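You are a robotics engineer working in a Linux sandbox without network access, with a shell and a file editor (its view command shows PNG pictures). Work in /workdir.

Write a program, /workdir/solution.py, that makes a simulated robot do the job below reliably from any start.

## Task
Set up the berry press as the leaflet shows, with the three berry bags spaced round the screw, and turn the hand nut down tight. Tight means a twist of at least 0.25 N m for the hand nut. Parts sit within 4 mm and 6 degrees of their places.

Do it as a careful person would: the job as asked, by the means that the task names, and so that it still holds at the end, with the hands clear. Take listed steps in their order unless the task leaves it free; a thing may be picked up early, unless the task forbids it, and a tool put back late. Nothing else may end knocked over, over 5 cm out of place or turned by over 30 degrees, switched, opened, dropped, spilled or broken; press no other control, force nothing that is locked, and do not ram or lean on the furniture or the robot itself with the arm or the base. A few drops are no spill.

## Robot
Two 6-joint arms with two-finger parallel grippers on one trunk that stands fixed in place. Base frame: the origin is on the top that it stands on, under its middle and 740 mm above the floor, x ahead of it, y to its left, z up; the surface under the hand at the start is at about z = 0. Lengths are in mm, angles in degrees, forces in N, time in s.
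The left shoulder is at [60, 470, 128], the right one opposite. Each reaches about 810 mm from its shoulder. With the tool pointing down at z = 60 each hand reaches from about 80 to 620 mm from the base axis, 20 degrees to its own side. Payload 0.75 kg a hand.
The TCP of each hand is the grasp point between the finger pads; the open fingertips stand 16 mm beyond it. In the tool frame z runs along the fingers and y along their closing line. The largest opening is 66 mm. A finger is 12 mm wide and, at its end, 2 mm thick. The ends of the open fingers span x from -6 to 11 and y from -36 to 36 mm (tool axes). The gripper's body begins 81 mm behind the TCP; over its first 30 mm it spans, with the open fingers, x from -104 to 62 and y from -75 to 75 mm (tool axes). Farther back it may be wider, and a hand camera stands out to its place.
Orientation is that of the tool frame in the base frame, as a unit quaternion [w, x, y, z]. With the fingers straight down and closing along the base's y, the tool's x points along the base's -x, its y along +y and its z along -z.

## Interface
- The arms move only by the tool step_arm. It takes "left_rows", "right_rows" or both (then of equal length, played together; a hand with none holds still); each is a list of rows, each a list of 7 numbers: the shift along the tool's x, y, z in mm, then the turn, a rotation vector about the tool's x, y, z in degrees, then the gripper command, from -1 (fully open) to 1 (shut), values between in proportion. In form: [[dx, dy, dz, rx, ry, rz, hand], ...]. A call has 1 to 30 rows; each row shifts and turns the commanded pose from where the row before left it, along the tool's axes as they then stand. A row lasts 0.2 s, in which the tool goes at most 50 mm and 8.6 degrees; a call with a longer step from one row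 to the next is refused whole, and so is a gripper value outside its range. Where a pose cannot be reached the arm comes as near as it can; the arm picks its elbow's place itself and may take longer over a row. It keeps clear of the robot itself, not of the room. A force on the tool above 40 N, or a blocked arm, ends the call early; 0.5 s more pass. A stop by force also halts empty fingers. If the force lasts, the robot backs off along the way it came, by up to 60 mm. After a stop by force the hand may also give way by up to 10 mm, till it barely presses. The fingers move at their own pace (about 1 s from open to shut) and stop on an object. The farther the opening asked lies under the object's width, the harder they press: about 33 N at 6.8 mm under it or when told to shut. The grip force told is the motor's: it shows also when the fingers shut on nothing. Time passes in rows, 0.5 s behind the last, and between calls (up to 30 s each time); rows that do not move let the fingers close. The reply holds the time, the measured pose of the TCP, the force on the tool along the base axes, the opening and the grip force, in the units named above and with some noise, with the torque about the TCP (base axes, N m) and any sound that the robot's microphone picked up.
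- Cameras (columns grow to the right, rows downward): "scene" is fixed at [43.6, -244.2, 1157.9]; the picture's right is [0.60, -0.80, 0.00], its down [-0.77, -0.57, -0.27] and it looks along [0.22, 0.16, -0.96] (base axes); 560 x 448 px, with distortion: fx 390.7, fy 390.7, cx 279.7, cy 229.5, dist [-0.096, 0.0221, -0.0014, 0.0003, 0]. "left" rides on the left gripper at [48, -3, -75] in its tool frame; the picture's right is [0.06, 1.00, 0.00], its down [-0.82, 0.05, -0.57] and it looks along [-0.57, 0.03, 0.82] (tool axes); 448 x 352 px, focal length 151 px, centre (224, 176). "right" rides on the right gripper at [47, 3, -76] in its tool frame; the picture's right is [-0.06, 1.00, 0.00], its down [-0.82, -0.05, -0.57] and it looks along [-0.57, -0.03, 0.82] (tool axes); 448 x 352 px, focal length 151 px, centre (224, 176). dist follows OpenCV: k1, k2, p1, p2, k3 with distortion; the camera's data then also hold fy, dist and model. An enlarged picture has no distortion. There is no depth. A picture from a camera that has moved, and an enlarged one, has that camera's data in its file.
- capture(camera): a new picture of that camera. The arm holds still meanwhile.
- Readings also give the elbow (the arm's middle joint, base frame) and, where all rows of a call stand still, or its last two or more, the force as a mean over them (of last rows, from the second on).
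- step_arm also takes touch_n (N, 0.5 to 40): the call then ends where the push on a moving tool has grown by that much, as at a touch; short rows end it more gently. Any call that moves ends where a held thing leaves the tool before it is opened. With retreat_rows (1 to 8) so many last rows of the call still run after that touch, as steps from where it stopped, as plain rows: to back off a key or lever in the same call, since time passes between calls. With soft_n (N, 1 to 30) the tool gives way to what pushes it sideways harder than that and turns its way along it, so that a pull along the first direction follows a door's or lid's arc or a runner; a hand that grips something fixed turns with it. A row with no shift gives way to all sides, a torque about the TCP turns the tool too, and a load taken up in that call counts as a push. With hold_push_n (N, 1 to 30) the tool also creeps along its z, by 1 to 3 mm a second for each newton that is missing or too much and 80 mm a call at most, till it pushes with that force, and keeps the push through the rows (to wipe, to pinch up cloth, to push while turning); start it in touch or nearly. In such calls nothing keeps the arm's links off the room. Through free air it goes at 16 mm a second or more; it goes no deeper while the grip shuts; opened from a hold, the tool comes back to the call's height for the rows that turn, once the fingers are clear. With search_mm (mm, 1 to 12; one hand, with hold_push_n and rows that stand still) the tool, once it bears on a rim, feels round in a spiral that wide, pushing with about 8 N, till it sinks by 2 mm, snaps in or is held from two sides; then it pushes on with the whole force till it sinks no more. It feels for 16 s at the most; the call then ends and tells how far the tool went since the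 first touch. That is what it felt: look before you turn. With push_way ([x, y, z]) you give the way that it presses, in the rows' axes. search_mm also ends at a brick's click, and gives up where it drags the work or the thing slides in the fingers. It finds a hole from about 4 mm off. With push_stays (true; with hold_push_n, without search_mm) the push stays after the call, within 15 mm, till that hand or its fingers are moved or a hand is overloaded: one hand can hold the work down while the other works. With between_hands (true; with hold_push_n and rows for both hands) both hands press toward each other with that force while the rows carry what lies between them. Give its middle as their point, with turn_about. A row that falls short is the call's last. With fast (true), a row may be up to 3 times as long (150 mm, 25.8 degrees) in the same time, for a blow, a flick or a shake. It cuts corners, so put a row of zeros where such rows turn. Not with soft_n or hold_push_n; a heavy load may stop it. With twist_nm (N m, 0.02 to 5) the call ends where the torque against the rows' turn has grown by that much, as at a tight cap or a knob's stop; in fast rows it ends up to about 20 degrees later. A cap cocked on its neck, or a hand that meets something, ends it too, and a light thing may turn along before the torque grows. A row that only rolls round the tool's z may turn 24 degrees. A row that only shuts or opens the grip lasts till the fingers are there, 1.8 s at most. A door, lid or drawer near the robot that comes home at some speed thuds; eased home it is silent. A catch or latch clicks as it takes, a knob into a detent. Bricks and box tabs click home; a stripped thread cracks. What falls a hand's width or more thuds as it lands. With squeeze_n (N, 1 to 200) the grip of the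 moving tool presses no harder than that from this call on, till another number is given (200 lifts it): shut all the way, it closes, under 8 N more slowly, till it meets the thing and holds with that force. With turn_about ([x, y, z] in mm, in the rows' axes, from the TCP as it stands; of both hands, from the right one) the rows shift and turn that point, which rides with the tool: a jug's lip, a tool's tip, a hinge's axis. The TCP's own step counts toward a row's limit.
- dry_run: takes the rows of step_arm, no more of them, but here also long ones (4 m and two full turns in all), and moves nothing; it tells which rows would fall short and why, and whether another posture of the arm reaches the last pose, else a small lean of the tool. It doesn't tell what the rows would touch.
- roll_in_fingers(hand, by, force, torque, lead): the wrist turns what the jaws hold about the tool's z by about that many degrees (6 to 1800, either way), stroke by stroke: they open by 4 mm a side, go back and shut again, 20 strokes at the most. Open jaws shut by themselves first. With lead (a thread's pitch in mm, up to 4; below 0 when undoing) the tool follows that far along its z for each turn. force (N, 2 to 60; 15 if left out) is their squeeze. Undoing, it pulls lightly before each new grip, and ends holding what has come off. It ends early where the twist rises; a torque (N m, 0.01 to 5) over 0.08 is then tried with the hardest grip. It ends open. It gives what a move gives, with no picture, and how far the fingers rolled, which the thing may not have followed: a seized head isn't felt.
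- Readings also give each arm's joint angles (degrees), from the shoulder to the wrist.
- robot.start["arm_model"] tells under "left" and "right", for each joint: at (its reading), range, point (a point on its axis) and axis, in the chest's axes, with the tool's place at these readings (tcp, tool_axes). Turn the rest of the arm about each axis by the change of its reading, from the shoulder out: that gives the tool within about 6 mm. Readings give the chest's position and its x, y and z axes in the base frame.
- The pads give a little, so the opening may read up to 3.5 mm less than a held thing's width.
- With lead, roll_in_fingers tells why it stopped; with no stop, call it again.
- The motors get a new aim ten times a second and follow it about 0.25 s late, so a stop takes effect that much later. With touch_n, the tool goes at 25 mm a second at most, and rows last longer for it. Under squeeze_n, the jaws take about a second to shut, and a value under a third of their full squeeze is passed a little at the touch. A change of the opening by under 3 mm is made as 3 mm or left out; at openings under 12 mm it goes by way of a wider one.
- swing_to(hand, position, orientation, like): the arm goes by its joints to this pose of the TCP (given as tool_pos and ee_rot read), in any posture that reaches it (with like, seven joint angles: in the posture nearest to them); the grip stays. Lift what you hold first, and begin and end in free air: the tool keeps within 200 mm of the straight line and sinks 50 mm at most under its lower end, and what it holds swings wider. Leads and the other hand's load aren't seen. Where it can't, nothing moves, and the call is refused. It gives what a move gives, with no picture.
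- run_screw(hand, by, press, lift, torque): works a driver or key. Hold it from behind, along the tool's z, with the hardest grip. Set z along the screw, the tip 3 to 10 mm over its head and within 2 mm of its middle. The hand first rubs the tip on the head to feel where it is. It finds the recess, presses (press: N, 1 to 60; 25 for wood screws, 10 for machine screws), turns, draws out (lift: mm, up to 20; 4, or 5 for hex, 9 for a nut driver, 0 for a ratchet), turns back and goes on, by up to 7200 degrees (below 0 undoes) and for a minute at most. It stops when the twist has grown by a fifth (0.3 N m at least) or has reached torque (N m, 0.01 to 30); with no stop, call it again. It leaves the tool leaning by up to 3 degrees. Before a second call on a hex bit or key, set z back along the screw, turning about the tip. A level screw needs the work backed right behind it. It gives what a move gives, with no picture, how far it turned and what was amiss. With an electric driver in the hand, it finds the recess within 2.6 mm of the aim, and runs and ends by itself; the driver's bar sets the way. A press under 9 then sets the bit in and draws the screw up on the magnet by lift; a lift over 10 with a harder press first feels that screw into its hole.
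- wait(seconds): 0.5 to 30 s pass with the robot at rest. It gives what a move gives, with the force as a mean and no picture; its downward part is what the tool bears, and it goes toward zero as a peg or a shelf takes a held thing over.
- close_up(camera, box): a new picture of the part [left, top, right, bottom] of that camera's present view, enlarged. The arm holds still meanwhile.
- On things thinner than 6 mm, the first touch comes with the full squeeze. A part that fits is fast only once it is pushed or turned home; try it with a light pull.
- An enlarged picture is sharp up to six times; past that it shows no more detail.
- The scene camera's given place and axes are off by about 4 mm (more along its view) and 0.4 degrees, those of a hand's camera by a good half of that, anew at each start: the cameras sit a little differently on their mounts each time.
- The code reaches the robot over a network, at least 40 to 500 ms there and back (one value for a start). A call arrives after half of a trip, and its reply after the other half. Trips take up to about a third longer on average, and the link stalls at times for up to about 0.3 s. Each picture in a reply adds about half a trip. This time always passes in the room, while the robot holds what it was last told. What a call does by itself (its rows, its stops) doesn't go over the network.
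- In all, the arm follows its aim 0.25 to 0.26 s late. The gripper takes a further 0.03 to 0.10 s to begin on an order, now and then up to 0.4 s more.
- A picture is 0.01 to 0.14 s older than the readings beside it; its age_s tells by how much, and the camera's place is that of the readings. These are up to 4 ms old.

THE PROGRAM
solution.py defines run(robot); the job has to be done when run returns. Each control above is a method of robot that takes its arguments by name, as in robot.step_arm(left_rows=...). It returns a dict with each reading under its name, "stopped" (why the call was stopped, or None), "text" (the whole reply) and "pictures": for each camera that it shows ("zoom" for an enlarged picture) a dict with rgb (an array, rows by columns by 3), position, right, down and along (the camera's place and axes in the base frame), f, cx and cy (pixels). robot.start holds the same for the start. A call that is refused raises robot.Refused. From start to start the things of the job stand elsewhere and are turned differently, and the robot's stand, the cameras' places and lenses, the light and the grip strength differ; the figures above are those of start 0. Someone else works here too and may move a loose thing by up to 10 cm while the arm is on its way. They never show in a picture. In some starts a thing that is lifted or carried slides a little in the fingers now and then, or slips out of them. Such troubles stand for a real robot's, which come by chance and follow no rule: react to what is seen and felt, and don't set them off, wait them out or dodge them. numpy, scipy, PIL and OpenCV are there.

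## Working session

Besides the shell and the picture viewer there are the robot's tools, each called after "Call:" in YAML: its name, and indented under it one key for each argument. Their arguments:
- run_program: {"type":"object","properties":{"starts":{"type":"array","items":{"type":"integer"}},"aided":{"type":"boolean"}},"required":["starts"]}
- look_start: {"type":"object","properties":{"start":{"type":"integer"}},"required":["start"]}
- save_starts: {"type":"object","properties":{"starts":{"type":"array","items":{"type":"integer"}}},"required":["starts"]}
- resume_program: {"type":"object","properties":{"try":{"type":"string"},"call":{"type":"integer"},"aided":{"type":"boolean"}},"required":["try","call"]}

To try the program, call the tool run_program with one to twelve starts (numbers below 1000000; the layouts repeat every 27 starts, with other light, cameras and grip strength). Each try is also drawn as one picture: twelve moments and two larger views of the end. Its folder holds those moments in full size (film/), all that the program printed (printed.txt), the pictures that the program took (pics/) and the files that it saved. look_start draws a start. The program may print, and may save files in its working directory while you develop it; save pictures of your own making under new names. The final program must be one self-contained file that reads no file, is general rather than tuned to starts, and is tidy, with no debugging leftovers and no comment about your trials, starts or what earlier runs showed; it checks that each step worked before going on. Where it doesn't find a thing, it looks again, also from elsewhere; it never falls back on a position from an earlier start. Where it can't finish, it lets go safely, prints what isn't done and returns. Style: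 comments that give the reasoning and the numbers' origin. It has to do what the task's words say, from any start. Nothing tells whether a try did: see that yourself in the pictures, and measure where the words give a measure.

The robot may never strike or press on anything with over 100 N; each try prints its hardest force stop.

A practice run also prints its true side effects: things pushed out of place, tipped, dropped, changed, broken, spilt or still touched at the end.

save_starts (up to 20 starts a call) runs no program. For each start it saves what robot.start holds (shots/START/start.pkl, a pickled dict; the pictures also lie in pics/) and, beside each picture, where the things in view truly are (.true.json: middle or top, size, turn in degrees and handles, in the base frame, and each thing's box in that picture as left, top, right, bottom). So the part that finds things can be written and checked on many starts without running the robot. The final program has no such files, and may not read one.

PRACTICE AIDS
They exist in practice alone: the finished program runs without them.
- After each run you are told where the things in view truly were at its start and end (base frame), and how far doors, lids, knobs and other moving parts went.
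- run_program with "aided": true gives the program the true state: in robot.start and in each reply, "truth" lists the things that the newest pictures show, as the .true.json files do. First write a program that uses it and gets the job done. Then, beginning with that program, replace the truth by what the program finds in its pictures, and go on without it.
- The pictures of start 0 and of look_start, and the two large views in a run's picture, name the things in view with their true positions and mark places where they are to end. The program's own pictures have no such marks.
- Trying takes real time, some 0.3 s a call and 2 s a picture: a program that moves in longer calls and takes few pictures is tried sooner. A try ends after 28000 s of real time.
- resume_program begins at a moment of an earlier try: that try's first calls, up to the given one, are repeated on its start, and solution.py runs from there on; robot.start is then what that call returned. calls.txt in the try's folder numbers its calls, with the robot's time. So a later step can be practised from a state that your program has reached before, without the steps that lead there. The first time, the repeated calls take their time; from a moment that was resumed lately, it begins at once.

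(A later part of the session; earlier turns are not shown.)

```bash
cd /workdir; ls; wc -l src/*.py; cat src/i_job.py
```

```text
__pycache__
build.sh
dev
m1.png
m2.png
m3.png
mont.py
pics
runs
shots
showstarts.py
solution.py
src
start0
   78 src/a_base.py
  228 src/b_shapes.py
  189 src/c_vision.py
  223 src/d_arm.py
   94 src/e_world.py
  156 src/f_calib.py
  173 src/g_survey.py
  167 src/h_plan.py
  341 src/i_job.py
 1649 total


# ---------------------------------------------------------------- the job

STEPS = {'plate': 1, 'bag': 3, 'stave': 10, 'hoop': 1, 'ram': 1, 'nut': 1}      # in the leaflet's order
SQUEEZE = {'bag': 4}        # N; berries bruise from about 7 N on
PITCH = 2.0                 # of the screw
TIGHT = 0.42                # N m over the free nut's reading: 0.25 is asked, and the grip cams out near 0.9


def screwed(pose, angle):
    """The nut's pose when it has been turned down by an angle."""
    return pose @ rz(-angle) @ at(z=-PITCH * angle / 360)


class Job:
    def __init__(self, robot):
        self.robot, self.arms = robot, [Arm(robot, side) for side in ('left', 'right')]
        self.pan, self.fitted, self.loose, self.seats = None, [], [], {}
        self.working = None     # the one arm that isn't parked
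        self.move = None        # its present or last move
        self.held = None        # the thing in its hand
        self.hold = None        # that thing's pose in the tool frame
        self.mishaps, self.tight = 0, False

    @property
    def things(self):
        return [self.pan] + self.fitted + self.loose

    def use(self, arm):
        """One arm works at a time; the other is folded up over its base."""
        if self.working not in (None, arm):
            solids = solids_of(self.things) + walls(self.things) if self.loose else UNSURVEYED
            self.working.follow(Space(self.working, solids, self.working.gap).route(self.working.q, PARKED))
        self.working = arm

    def prepare(self):
        for arm in self.arms:
            arm.synchronise()
            arm.follow([PARKED])
        calibration = Calibration(self.arms)
        for arm in self.arms:
            self.use(arm)
            calibrate(calibration, arm)
        self.pan = Thing('pan', calibration.spout())
        log('rms', np.sqrt((calibration.misses() ** 2).mean(0)), calibration.values, to_step(self.pan.pose))  #DBG
        self.seats = {kind: seats(kind, self.pan.pose) for kind in STEPS}
        self.survey()
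        checkpoint('00', self)  #DBG

    def survey(self):
        """Finds all that is not yet in the press. What is missing is sought again from other places."""
        wanted = {kind: count - sum(thing.kind == kind for thing in self.fitted) for kind, count in STEPS.items()}
        wanted.update(rack=1, leaflet=1)
        views, visited, self.loose = [], [], []
        for shift in (0, None, 11, None, None):
            if shift is not None:
                for arm in sorted(self.arms, key=lambda arm: arm is not self.working):
                    self.use(arm)
                    views += tour(arm, shift - 4 * (self.mishaps % 3))
            found, doubts = identify(views, [self.pan] + self.fitted, wanted)
            log('survey', len(found), 'of', sum(wanted.values()), np.round(doubts).tolist())  #DBG
            fresh = 0
            for place in doubts:
                if fresh < 5 and all(norm(place - seen) > 45 for seen in visited):
                    self.use(min(self.arms, key=lambda arm: norm(place - arm.shoulder[:3, 3])))
                    views += closer_looks(self.working, place)
                    visited.append(place)
                    fresh += 1
            if not fresh and len(found) == sum(wanted.values()):
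                break
        self.loose = found
        for view in views: keep('survey', view)  #DBG
        log('things', *['%s %s' % (thing.kind, thing.middle.round()) for thing in found])  #DBG

    # ------------------------------------------------------------ moving one part

    def others(self, thing):
        return solids_of(other for other in self.things if other is not thing)

    def travel(self, tool):
        """Takes the working arm, and what it holds, round all else to a pose."""
        arm, load = self.working, ()
        if self.held:
            load = carry(self.hold, np.vstack([self.held.shape.edges[::4, :3], *(solid.corners[::3] for solid in self.held.shape.solids)]))
        space = space_among(arm, self.things, self.held, max(arm.gap, arm.opening), load)
        arm.follow(space.route(arm.q, inverse(arm.shoulder, tool)), 0.8 if self.held else 1.0)

    def rise(self, least, most):
        """Lifts the tool straight up, as far between these heights as the arm's reach allows."""
        arm = self.working
        space = space_among(arm, self.things, self.held, arm.gap)
        need, height = min(8, space.clearance(arm.q) - 1), least
        while height < most and space.free(inverse(arm.shoulder, at(z=height + 10) @ arm.pose), need):
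            height += 10
        arm.line(at(z=height) @ arm.pose, pace=0.45)

    def find(self, thing, reach):
        """Looks at a thing at rest from where the hand is, and corrects its pose."""
        view = self.working.look_at(thing, reach)
        sureness, pose = locate(thing, view, self.others(thing), reach)
        log('  found %.2f' % sureness, to_step(inv(thing.pose) @ pose), true_miss(thing.kind, pose)); keep('find', view, thing.kind, pose)  #DBG
        if sureness < 0.5:
            raise Trouble(f'the {thing.kind} is not seen where it should be')
        thing.put(pose)

    def reach_round(self, thing, grip):
        """Brings the open fingers down round a thing, after a look from just above it."""
        arm = self.working
        arm.opening = grip.opening
        self.travel(at(z=HOVER) @ thing.pose @ grip.pose)
        self.find(thing, 14)
        tool = thing.pose @ grip.pose
        arm.line(at(z=HOVER - 10) @ tool, at(z=12) @ tool, pace=0.45)
        arm.come_down(tool, PAD, 2.0)

    def holds(self, grip):
        """The pads give, so the opening reads up to 3.5 mm under the width; on nothing it reads 0."""
        return max(grip.width - 5, 1.5) < self.working.gap < grip.width + 3

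    def shut(self, thing, grip):
        arm = self.working
        arm.set_opening(0, SQUEEZE.get(thing.kind, 200))
        log('  gap', arm.gap, arm.reply[arm.side + '_finger_force'], arm.miss(thing.pose @ grip.pose, PAD))  #DBG
        if not self.holds(grip):
            raise Trouble(f'the fingers shut to {arm.gap:.0f} mm on the {thing.kind}')
        self.hold = inv(grip.pose)

    def take(self, move):
        self.use(move.arm)
        self.move = move
        move.thing.put(move.start)
        self.reach_round(move.thing, move.grip)
        self.shut(move.thing, move.grip)
        self.held = move.thing
        if move.thing in self.fitted:
            self.fitted.remove(move.thing)
            self.loose.append(move.thing)
        self.rise(HOVER - 10, 125)

    def look_at_load(self):
        """The part may sit askew in the fingers or have slid in them. The jaws fix only its place
        along their closing line, so shifts in the plane between them and swings about that line are tried."""
        arm, thing = self.working, self.held
        if not self.holds(self.move.grip):
            raise Trouble(f'the {thing.kind} is no longer in the fingers')
        thing.put(arm.pose @ self.hold)
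        view = arm.look_at(thing, 14)
        pad, spread = view.tool @ at(*PAD), [3, 0.7, 3, 3 if thing.kind == 'hoop' else 1, 1 if thing.kind == 'bag' else 4, 1]
        best = match(thing.kind, view.tool @ self.hold, [view], spread, (), pad)
        log('  in hand %.2f' % best[0], to_step(inv(pad) @ best[1] @ inv(self.hold) @ at(*PAD)), true_miss(thing.kind, best[1])); keep('hand', view, thing.kind, best[1], self.hold)  #DBG
        if best[0] < 0.4:
            raise Trouble(f'the {thing.kind} has slipped in the fingers')
        self.hold = inv(view.tool) @ best[1]
        thing.put(best[1])

    def look_at_pan(self, point):
        """How the pan is shifted against what the readings say, seen from here."""
        view = self.working.look(point, 75)
        pose, share, count = fit(SHAPES['pan'], self.pan.pose, [view], [2, 2, 2, 0.3, 0.3, 0.3], (3, 2, 1, 0.8), self.others(self.pan), at(*point))
        shift = pose @ inv(self.pan.pose)
        log('  pan %.2f %d' % (share, count), to_step(at(*-point) @ shift @ at(*point))[:3])  #DBG
        return shift if share > 0.55 and count > 30 else np.eye(4)

    def enter(self, seat, end):
        """Gets the held part's foot into its socket or onto the screw. The chamfers are too blunt to guide
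        it and dragging would swing it in the fingers, so it is lifted and tried again along a spiral."""
        arm, mouth = self.working, at(z=seat.depth) @ end
        for count in range(12):
            aside = carry(rz(137.5 * count), [0.7 * np.sqrt(count), 0, 0])
            arm.dip(at(*aside) @ mouth @ inv(self.hold), self.hold[:3, 3], 8)
            log('  entry', arm.miss(mouth @ inv(self.hold), self.hold[:3, 3]))  #DBG
            if arm.miss(mouth @ inv(self.hold), self.hold[:3, 3])[2] < -min(4, seat.depth / 2):
                return
            arm.line(at(z=18) @ mouth @ inv(self.hold), pace=0.25)
            self.look_at_load()
        raise Trouble(f'the {seat.kind} does not go into its place')

    def put(self, seat, end):
        arm, thing = self.working, self.held
        self.travel(seat.ways[0] @ end @ inv(self.hold))
        self.look_at_load()
        if len(seat.ways) > 1:
            arm.line(*(way @ end @ inv(self.hold) for way in seat.ways), pace=0.4)
            self.look_at_load()
        if seat.in_press:
            end = self.look_at_pan(carry(end, [0, 0, min(seat.depth, 20)])) @ end
        if seat.depth:
            self.enter(seat, end)
        else:
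            arm.come_down(at(z=6) @ end @ inv(self.hold), self.hold[:3, 3], 1.5)
        arm.line(at(z=-2) @ end @ inv(self.hold), pace=0.2)
        log('  seated', arm.miss(end @ inv(self.hold), self.hold[:3, 3]))  #DBG
        if seat.in_press and seat.kind == 'nut':      # a first stroke, so that it holds on the thread
            self.stroke(at(z=-2) @ end, 90)
            end = screwed(end, 90)
        arm.set_opening(self.move.grip.release)
        self.held = None
        thing.put(end)
        self.rise(HOVER, HOVER)
        self.find(thing, 10)
        if seat.in_press and norm(thing.pose[:3, 3] - end[:3, 3]) < 3.6:
            self.loose.remove(thing)
            self.fitted.append(thing)
            thing.put(end)
        elif seat.in_press:
            self.note(f'the {thing.kind} is off its place and will be set anew')

    # ------------------------------------------------------------ the nut

    def stroke(self, pose, angle, pace=0.75, **options):
        """Takes the hand round the screw, as the nut would go from this pose."""
        arm = self.working
        arm.follow([inverse(arm.shoulder, screwed(pose, part) @ inv(self.hold)) for part in np.linspace(0, angle, 10)[1:]], pace, **options)

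    def wrench(self, pose, idle):
        """Turns on in steps of 2 degrees, about 0.06 N m each, reading the twist at rest. Returns the most that it reached."""
        arm, most = self.working, 0.0
        pose = pose @ rz(bearing((inv(pose) @ arm.pose @ self.hold)[:, 0]))
        for count in range(10):
            self.stroke(screwed(pose, 2 * count + 1), 1, 0.3)
            most = max(most, arm.twist - idle)
            log('    wrench %.2f' % (arm.twist - idle), arm.gap)  #DBG
            if most > TIGHT or arm.twist - idle < most - 0.1:       # tight, or the fingers begin to slip
                break
        return most

    def tighten(self):
        """Quarter turns by the wings' tips. A look before each one gives their place and the nut's progress."""
        move, arm, ram = self.move, self.move.arm, self.fitted[-2]
        nut, idle = move.thing, [0.12]      # N m that the joints' friction shows in a free stroke

        def next_wings():
            """The nut on the screw's axis, by the pair of wings that leaves the longest stroke; and that stroke."""
            ahead = wrap(bearing((inv(move.end) @ nut.pose)[:, 0]) + 37, 90) - 37
            nut.put(at(z=nut.pose[2, 3] - move.end[2, 3]) @ move.end @ rz(ahead))
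            return at(z=2) @ nut.pose, 90 + ahead       # the hand sags by about 2 mm in a stroke

        self.use(arm)
        next_wings()
        self.reach_round(nut, move.grip)
        for _ in range(45):     # 13 mm of thread take 26 strokes
            pose, angle = next_wings()
            self.shut(nut, move.grip)
            try:
                self.stroke(pose, angle, twist_nm=0.3)
                idle.append(arm.twist)
                twist = 0.0
            except Trouble as trouble:
                log('  stop', trouble)  #DBG
                twist = self.wrench(pose, np.median(idle))
            arm.set_opening(OPEN)
            if twist > 0.75 * TIGHT:
                self.rise(HOVER, HOVER)
                if nut.pose[2, 3] > ram.pose[2, 3] + RAM_TOP + 2.5:
                    raise Trouble('the nut binds above the ram')
                self.tight = True
                return
            turned = -bearing((inv(pose) @ arm.pose @ self.hold)[:, 0])
            back = 90 if turned > 82 else 0
            self.stroke(screwed(pose, turned), -back, 1.0)
            nut.put(screwed(nut.pose, turned) @ rz(back))
            self.find(nut, 6)
        raise Trouble('the nut does not come down tight')

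    # ------------------------------------------------------------ the steps, and what goes wrong in them

    def note(self, mishap):
        print(f'Mishap: {mishap}.')
        log('MISHAP', mishap)  #DBG
        self.mishaps += 1

    def missing(self, kind):
        taken = [thing.seat for thing in self.fitted]
        return [seat for seat in self.seats[kind] if seat not in taken]

    def advance(self, kind):
        """Makes one move toward filling the seats of this kind."""
        move = Planner(self.arms, self.things).choose([thing for thing in self.loose if thing.kind == kind],
                                                      [thing for thing in self.fitted if thing.passing], self.missing(kind))
        if not move:
            raise Trouble(f'no {kind} is found that an arm can bring to its place')
        log('MOVE', kind, move.thing.middle.round(), move.arm.side, move.grip.name, self.seats[kind].index(move.seat) if move.seat.in_press else move.end[:3, 3], '%.1f' % move.cost, move.passing)  #DBG
        self.take(move)
        move.thing.seat, move.thing.passing = move.seat, move.passing
        self.put(move.seat, move.end)
        checkpoint('%02d' % len(self.fitted), self)  #DBG

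    def let_go(self):
        """Frees the hand and parks the arm. What it still holds is first stood on the table."""
        arm, thing = self.working, self.held
        if thing and self.holds(self.move.grip):
            try:
                self.rise(max(30, self.move.seat.ways[0][2, 3] + self.move.end[2, 3] - (arm.pose @ self.hold)[2, 3]), 0)
                planner = Planner([arm], self.things)
                for spot in planner.spots(thing):
                    cost, end = planner.putting(arm, self.move.grip, spot, thing)
                    if cost < np.inf:
                        self.travel(spot.ways[0] @ end @ inv(self.hold))
                        arm.line(end @ inv(self.hold), pace=0.15)
                        thing.put(end)
                        break
            except Trouble as trouble:
                self.note(trouble)
        self.held = None
        if self.move and arm is self.move.arm:
            arm.set_opening(max(arm.opening, min(arm.gap + 10, OPEN)))
            self.rise(HOVER if arm.pose[2, 3] < 200 else 0, 100)
        arm.synchronise()
        self.use(None)

    def work(self):
        self.prepare()
        self.carry_on()

    def carry_on(self):
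        while not self.tight:
            try:
                kind = next((kind for kind in STEPS if self.missing(kind)), None)
                self.advance(kind) if kind else self.tighten()
            except Trouble as trouble:
                self.note(trouble)
                self.let_go()
                if kind:
                    self.survey()
            if self.mishaps > 10:
                raise Trouble('too much has gone wrong')


def run(robot):
    robot = _ROBOT[0] = _Counting(robot)  #DBG
    job = Job(robot)
    try:
        job.work()
    except (Trouble, robot.Refused) as trouble:
        left = [kind for kind, count in STEPS.items() if sum(thing.kind == kind for thing in job.fitted) < count]
        print(f"Not done: {', '.join(left + ['tightening the nut'])}. Reason: {trouble}.")
        log('GAVE UP', trouble)  #DBG
    if job.working:
        job.let_go()
    robot.capture(camera='scene'); log('END', job.tight, job.mishaps)  #DBG
```

```bash
cd /workdir; cat src/h_plan.py; cat dev/t_plan.py; cat build.sh; cat dev/trailer.py
```

```text
# ---------------------------------------------------------------- grips and places

PAD = np.array([3, 0, 9.0])     # the middle of the fingertips' faces, in the tool frame
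HOVER = 55                      # so far above a grip the fingertips clear the part, and the camera sees it


class Grip:
    """A way to hold a part: the tool's pose in the part's frame. With no tilt the fingers point down
    the part's z; with a tilt they lean toward `azimuth`, and above 0 the camera is then underneath."""

    def __init__(self, point, azimuth, tilt, width, cost=0.0, room=2.0):
        self.pose = at(*point) @ rz(azimuth) @ ry(180 - tilt) @ at(*-PAD)
        self.width, self.cost, self.room = width, cost + abs(tilt) / 10 + (tilt < 0), room
        self.opening, self.release = min(width + 17, OPEN), np.clip(width + 10, 13, OPEN)
        self.name = (np.round(point).tolist(), azimuth, tilt)  #DBG


STEEP, FLAT = (0, 10, 20, 30, -10, -20, -30), (45, 60, 75, 90, -45, -60, -75, -90)
GRIPS = {
    # Tilted, so that the screw comes up through the hub beside the gripper's body.
    'plate': [Grip((0, 0, 13.5), 0, tilt, 25, abs(tilt - 42) / 8) for tilt in (35, 42, 50, 57)],
    'bag': [Grip((0, 0, 31), 0, tilt, 43) for tilt in STEEP + (45, -45)] + [Grip((0, 0, 26), 0, tilt, 43) for tilt in (60, 90)],
    # By the wide faces, high enough to keep the inner finger above the bags. One that lies flat
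    # shows only its narrow faces, and the fingertips must stay off the table.
    'stave': [Grip((0, 0, 79), 90, tilt, 14) for tilt in STEEP + FLAT]
             + [Grip((-4.5 * np.sign(tilt), 0, 72), 0, tilt, 33, 1) for tilt in FLAT],
    # By the wall, where the inner finger comes between two tenons; best with a lug on the camera's side.
    'hoop': [Grip(carry(rz(angle), [74.1, 0, 11.5]), angle + side, tilt, 4.2, 2 * (angle * side < 0), -0.5)
             for angle in (-72, -36, 36, 72) for side in (-90, 90) for tilt in (0, 10, 20, -10, -20)],
    'ram': [Grip((0, 0, 46), 0, tilt, 38) for tilt in STEEP + (40, 50)],
    'nut': [Grip((0, 0, 17), 0, tilt, 58) for tilt in (0, 7, 14, 21, 28, 40)]}
# The turns about its z that leave a part the same.
TWINS = {'plate': turns(360, 15), 'bag': turns(360, 15), 'stave': turns(360, 180), 'hoop': turns(360, 180),
         'ram': turns(360, 15), 'nut': turns(360, 90)}


class Seat:
    """Where a part is to go: its pose, how far it slides in after the first touch, and the points
    (in its own axes) that it passes on the way there. From the last of them the camera looks."""

    def __init__(self, kind, pose, depth=0.0, ways=((0, 0, 30),), in_press=True):
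        self.kind, self.pose, self.depth, self.in_press = kind, pose, depth, in_press
        self.ways = [at(*pose[:3, :3] @ way) for way in ways]
        self.twins = turns(360, 15) if kind == 'nut' or not in_press else TWINS[kind]
        # All the shifts from the seat that the hand has to reach; the nut's include its strokes.
        self.shifts = self.ways + [at(z=z) for z in np.linspace(max(ways[-1][2], HOVER), 0, 4)]
        if kind == 'nut' and in_press:
            self.shifts += [pose @ at(z=-14) @ rz(angle) @ inv(pose) for angle in (0, -35, -70, -105)]
            self.shifts.append(at(z=HOVER + 14) @ self.shifts[-1])


def seats(kind, pan):
    """The places that the leaflet shows. Bags and staves come in from outside, so the arm need not reach
    over their neighbours. A bag's middle is 35.5 mm out: 1 mm off the plate's hub, 3 mm off the staves."""
    if kind == 'bag':
        return [Seat(kind, pan @ rz(120 * k) @ at(35.5, 0, PAN_TOP + PLATE_TOP), 0, [(25, 0, 60), (4, 0, 22)]) for k in range(3)]
    if kind == 'stave':
        return [Seat(kind, pan @ rz(36 * k) @ at(SOCKET_RADIUS, 0, SOCKET_FLOOR), PAN_TOP - SOCKET_FLOOR, [(28, 0, 55), (0, 0, 32)])
                for k in range(10)]
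    if kind == 'hoop':
        return [Seat(kind, pan @ at(z=SOCKET_FLOOR + STAVE_SHOULDER) @ rz(90), STAVE_TOP - STAVE_SHOULDER, [(0, 0, 70), (0, 0, 34)])]
    z = {'plate': PAN_TOP, 'ram': PAN_TOP + PLATE_TOP + BAG_TOP, 'nut': SCREW_TOP - 2.6}[kind]     # the nut: on the screw's tip
    return [Seat(kind, pan @ at(z=z), SCREW_TOP - z, [(0, 0, SCREW_TOP - z + 22)])]


def space_among(arm, things, but=None, gap=OPEN, load=()):
    return Space(arm, solids_of(thing for thing in things if thing is not but) + walls(things), gap, load)


def strain(space, tools, least):
    """What it costs to pass these tool poses: infinite if one is out of reach or nearly touches
    something, and more the tighter it gets or the nearer the arm comes to being stretched."""
    postures = []
    for tool in tools:
        postures.append(inverse(space.shoulder, tool))
        if not allowed(postures[-1]) or abs(postures[-1] - postures[-2:][0]).max() > 55:
            return np.inf
    room = 12.0
    for q in postures:
        room = space.clearance(q, room)
        if room < least:
            return np.inf
    postures = np.array(postures)
    margin = np.minimum(postures - LOWEST, HIGHEST - postures).min(0)
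    return ((12 - room) / 4) ** 2 + (((20 - margin).clip(min=0) / 12) ** 2).sum() + abs(postures[:, 5]).max() / 300


class Move:
    """One arm takes a thing, with one grip, to a seat. `start` and `end` are the thing's poses."""

    def __init__(self, cost, arm, thing, grip, start, seat, end):
        self.cost, self.arm, self.thing, self.grip = cost, arm, thing, grip
        self.start, self.seat, self.end = start, seat, end
        self.passing = False        # whether the thing is to go on from that seat


class Planner:
    """Finds the easiest moves while nothing on the table changes."""

    def __init__(self, arms, things):
        self.arms, self.things, self.memory = arms, things, {}

    def _easiest(self, arm, grip, where, but, gap, poses, shifts):
        if (arm, grip, where) not in self.memory:
            if (arm, but, gap) not in self.memory:
                self.memory[arm, but, gap] = space_among(arm, self.things, but, gap)
            costs = [strain(self.memory[arm, but, gap], [shift @ pose @ grip.pose for shift in shifts], grip.room) for pose in poses]
            self.memory[arm, grip, where] = min(costs), poses[np.argmin(costs)]
        return self.memory[arm, grip, where]

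    def taking(self, arm, grip, thing, but=None):
        return self._easiest(arm, grip, thing, but or thing, grip.opening, [thing.pose @ twin for twin in TWINS[thing.kind]],
                             [at(z=z) for z in (HOVER, 0, 18, 36)])

    def putting(self, arm, grip, seat, but):
        return self._easiest(arm, grip, seat, None if seat.in_press else but, grip.release,
                             [seat.pose @ twin for twin in seat.twins], seat.shifts)

    def direct(self, things, seats, but=None):
        """The easiest move of one of the things to one of the seats, or None."""
        best = None
        for grip in sorted(GRIPS[seats[0].kind], key=lambda grip: grip.cost):
            for arm, thing in itertools.product(self.arms, things):
                if best and grip.cost > best.cost:
                    return best
                first, start = self.taking(arm, grip, thing, but)
                for seat in seats if first < np.inf else ():
                    second, end = self.putting(arm, grip, seat, but or thing)
                    if grip.cost + first + second < (best.cost if best else np.inf):
                        best = Move(grip.cost + first + second, arm, thing, grip, start, seat, end)
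        return best

    def spots(self, thing):
        """Free places on the table, the roomiest in the arms' common reach first."""
        grid = np.mgrid[130:500:30, -420:421:30, 20:21].reshape(3, -1).T
        solids = solids_of(other for other in self.things if other is not thing) + POST + BASES
        room = np.min([solid.distance(grid) for solid in solids], 0) - norm(np.vstack([s.corners[:, :2] for s in thing.shape.solids]), axis=1).max()
        reach = np.max([norm(grid[:, :2] - arm.shoulder[:2, 3], axis=1) for arm in self.arms], 0)
        order = np.argsort(reach.clip(min=480) - 2 * room.clip(max=60))
        return [Seat(thing.kind, at(*grid[k, :2]), in_press=False) for k in order if room[k] > 18]

    def relay(self, things, seats, stops):
        """The first of two moves, by way of one of the stops, for the other arm or another grip to go on from."""
        best = None
        for stop in stops:
            first = self.direct(things, [stop])
            second = first and self.direct([Thing(stop.kind, first.end)], seats, first.thing)
            if second and (not best or first.cost + second.cost < best.cost):
                best, first.cost, first.passing = first, first.cost + second.cost, True
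        return best

    def choose(self, things, passing, seats):
        """The next move for a step. Fallen staves go first, as they need much room beside their
        socket; then the hardest seat is served, while its neighbours are still empty."""
        things = [thing for thing in things if possible(Thing(thing.kind, at(z=8) @ thing.pose), set(self.things) - {thing})]
        fallen = [thing for thing in things if lean(thing.pose) > 5]
        moves = [self.direct(things, [seat]) for seat in seats]
        hard, easy = ([seat for seat, move in zip(seats, moves) if (move is None) == none] for none in (True, False))
        move = hard and self.direct(passing, hard)
        move = move or (fallen and self.direct(fallen, seats))
        if not move and hard and easy and seats[0].kind == 'stave':
            move = self.relay(things, hard, easy)
        if not move and hard and things:
            move = self.relay(things, hard, self.spots(things[0])[:12])
        return move or max((move for move in moves if move), key=lambda move: move.cost, default=None)
from lib import *
import glob,json,sys
arms=restore('../runs/023_start1/ck_cal.pkl').arms
for a in arms: a.shoulder=SHOULDER[a.side]
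def layout(s):
    T=[]
    for f in glob.glob(f'/workdir/shots/{s}/pics/*.true.json')+glob.glob(f'/workdir/shots/{s+27}/pics/*.true.json'):
        J=json.load(open(f)); J=J if isinstance(J,list) else J.get('things',J)
        T+=[t for t in J if all(norm(np.subtract(t['centre'],u['centre']))>8 for u in T)]
    p=[t for t in T if t['name']=='press pan'][0]; pan=Thing('pan',at(*p['centre'][:2])@rz(p['yaw']-90)@at(-10)); loose=[]
    for t in T:
        k={'drain plate':'plate','berry bag':'bag'}.get(t['name'],t['name'])
        if k not in STEPS: continue
        if t['tilt']>5: loose.append(Thing(k,at(*t['centre'])@rz(t['yaw'])@(rx(90) if 15<t['centre'][2]<18 else ry(t['tilt']))@at(z=-54)))
        else: loose.append(Thing(k,at(*t['centre'][:2])@rz(t['yaw'])))
    x,y=pan.pose[:2,3]
    for k,c in (('leaflet',[at(x+215,y+150),at(x+160,y+110),at(x+250,y+150)]),('rack',[at(x+30,y+270),at(x-30,y+253),at(x+70,y+253)]),('ram',[at(x+150,y-190),at(x+200,y-120),at(x+40,y-200)]),('nut',[at(x-170,y-100),at(x-60,y-175),at(x+10,y-175)])):
        if any(t.kind==k for t in loose): continue
        for q in c:
            if possible(Thing(k,q),loose+[pan]): loose.append(Thing(k,q)); break
    return pan,loose
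for s in sys.argv[1:]:
    if '_' in s: job=restore('../runs/%s/ck_cal.pkl'%s); pan,loose=job.pan,job.loose
    else: pan,loose=layout(int(s))
    fitted=[]; out=[]; t0=time.time(); worst=0
    for kind in STEPS:
        free=seats(kind,pan.pose); allseats=list(free); passing=[]; out.append('|'+kind[:2])
        while free:
            things=[t for t in loose if t.kind==kind]
            if not things and not passing: out.append('none'); break
            t1=time.time(); m=Planner(arms,[pan]+fitted+loose).choose(things,passing,free); worst=max(worst,time.time()-t1)
            if not m or len(out)>60: out.append('FAIL%s'%[allseats.index(x) for x in free]); break
            out.append('%s%s%s%d:%.0f%s'%(m.arm.side[0],allseats.index(m.seat) if m.seat.in_press else 'T','n' if m.grip.width==33 else 't',m.grip.name[2],m.cost,'>'*m.passing))
            if m.thing in passing: passing.remove(m.thing); fitted.remove(m.thing); loose.append(m.thing); free.append(m.thing.seat)
            m.thing.put(m.end); m.thing.seat=m.seat
            if m.seat.in_press:
                loose.remove(m.thing); fitted.append(m.thing); free.remove(m.seat)
                if m.passing: passing.append(m.thing)
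    print(s,pan.pose[:2,3].round(),*out,'%.0f/%.0fs'%(time.time()-t0,worst),flush=True)
#!/bin/bash
# build.sh final | build.sh dev/exp.py
cd /workdir
if [ "$1" = final ]; then cat src/*.py | grep -v '#DBG' > solution.py
else cat src/*.py dev/trailer.py > dev/lib.py; cat dev/lib.py $1 > solution.py; fi
python3 -m py_compile solution.py && wc -l solution.py


# ---- development only
import pickle, time, os, sys
np.set_printoptions(precision=2, suppress=True, linewidth=200)
_ROBOT = [None]; _KEPT = []; _T0 = time.time()
class _Counting:
    def __init__(s, robot, calls=0): s._r = robot; s.calls = calls; s.t = 0; s.truth = robot.start.get('truth'); s.start = robot.start; s.Refused = robot.Refused
    def __getattr__(s, name):
        if name.startswith('_'): raise AttributeError(name)
        f = getattr(s._r, name)
        def g(**kw):
            r = f(**kw); s.calls += 1; s.t = r.get('time_s', s.t)
            if r.get('truth'): s.truth = r['truth']
            for k in r:
                if 'sound' in k or 'hear' in k or 'micro' in k: log('SOUND', k, r[k])
            return r
        return g
def log(*a):
    r = _ROBOT[0]; print('[%d %.0f %.0f]' % ((r.calls, r.t, time.time() - _T0) if r else (0, 0, 0)), *a, flush=True, file=open('log.txt', 'a') if r else sys.stdout)
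def view_data(v):
    return dict(jpg=cv2.imencode('.png', v.rgb)[1], **{k: x for k, x in v.__dict__.items() if k not in ('rgb', 'fingers')})
def data_view(d):
    v = View.__new__(View); v.__dict__.update(d); v.rgb = cv2.imdecode(d['jpg'], 1); del v.jpg
    v.fingers = [s.moved(v.tool) for s in finger_solids(v.gap)] if 'tool' in d else []
    return v
def keep(tag, view, *extra):
    if _ROBOT[0] is None: return
    with open('kept.pkl', 'ab') as f: pickle.dump((tag, _ROBOT[0].calls, view_data(view) if isinstance(view, View) else view, extra), f)
def kept(run):
    out = []
    with open(run + '/kept.pkl', 'rb') as f:
        while True:
            try: t, c, v, e = pickle.load(f)
            except EOFError: return out
            out.append((t, c, data_view(v) if isinstance(v, dict) and 'jpg' in v else v, e))
def overlay(view, items, sc=1, others=()):
    im = cv2.resize(view.rgb, None, fx=sc, fy=sc, interpolation=cv2.INTER_CUBIC)
    for shape, pose in items:
        for p in view.outline(shape, pose, others)[1]:
            cv2.circle(im, tuple(int(x) for x in np.round((p + 0.5) * sc * 16 - 8)), 12 if sc < 2 else 16, (0, 255, 0), -1, cv2.LINE_AA, 4)
    return im
def sheet(ims, cols, name='/workdir/m1.png'):
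    h = max(i.shape[0] for i in ims); w = max(i.shape[1] for i in ims); M = np.zeros((h * ((len(ims) + cols - 1) // cols), w * cols, 3), np.uint8)
    for k, i in enumerate(ims): M[k // cols * h:k // cols * h + i.shape[0], k % cols * w:k % cols * w + i.shape[1]] = i
    cv2.imwrite(name, M[..., ::-1])
def label(im, text):
    im = np.ascontiguousarray(im); cv2.putText(im, text, (3, 13), 0, 0.45, (0, 0, 0), 3); cv2.putText(im, text, (3, 13), 0, 0.45, (255, 255, 0), 1); return im
class _P(pickle.Pickler):
    def persistent_id(s, o): return 'robot' if isinstance(o, _Counting) else None
class _U(pickle.Unpickler):
    def persistent_load(s, i): return _ROBOT[0]
    def find_class(s, m, n): return globals()[n] if n in globals() and (m in ('<run_path>', 'lib', '__main__')) else super().find_class(m, n)
def checkpoint(name, state):
    r = _ROBOT[0]
    if r is None: return
    import types; m = sys.modules[__name__] = types.ModuleType(__name__); m.__dict__.update(globals())
    with open('ck_%s.pkl' % name, 'wb') as f: _P(f).dump((r.calls, r.t, r.truth, state))
    log('CHECKPOINT', name, r.calls)
def restore(path, robot=None):
    if robot is not None: _ROBOT[0] = _Counting(robot)
    with open(path, 'rb') as f: calls, t, truth, state = _U(f).load()
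    if robot is not None: _ROBOT[0].calls, _ROBOT[0].t, _ROBOT[0].truth = calls, t, truth
    return state
def true_miss(kind, pose):
    r = _ROBOT[0]; m = carry(pose, SHAPES[kind].middle)
    ts = [t for t in (r.truth or []) if kind in t['name']] if r else []
    if not ts: return ''
    t = min(ts, key=lambda t: norm(m - t['centre'])); return 'T%s%s' % ((t['centre'] - m).round().astype(int), ' tilt %d/%.0f' % (t['tilt'], lean(pose)) if t['tilt'] > 1 or lean(pose) > 1.5 else '')
```

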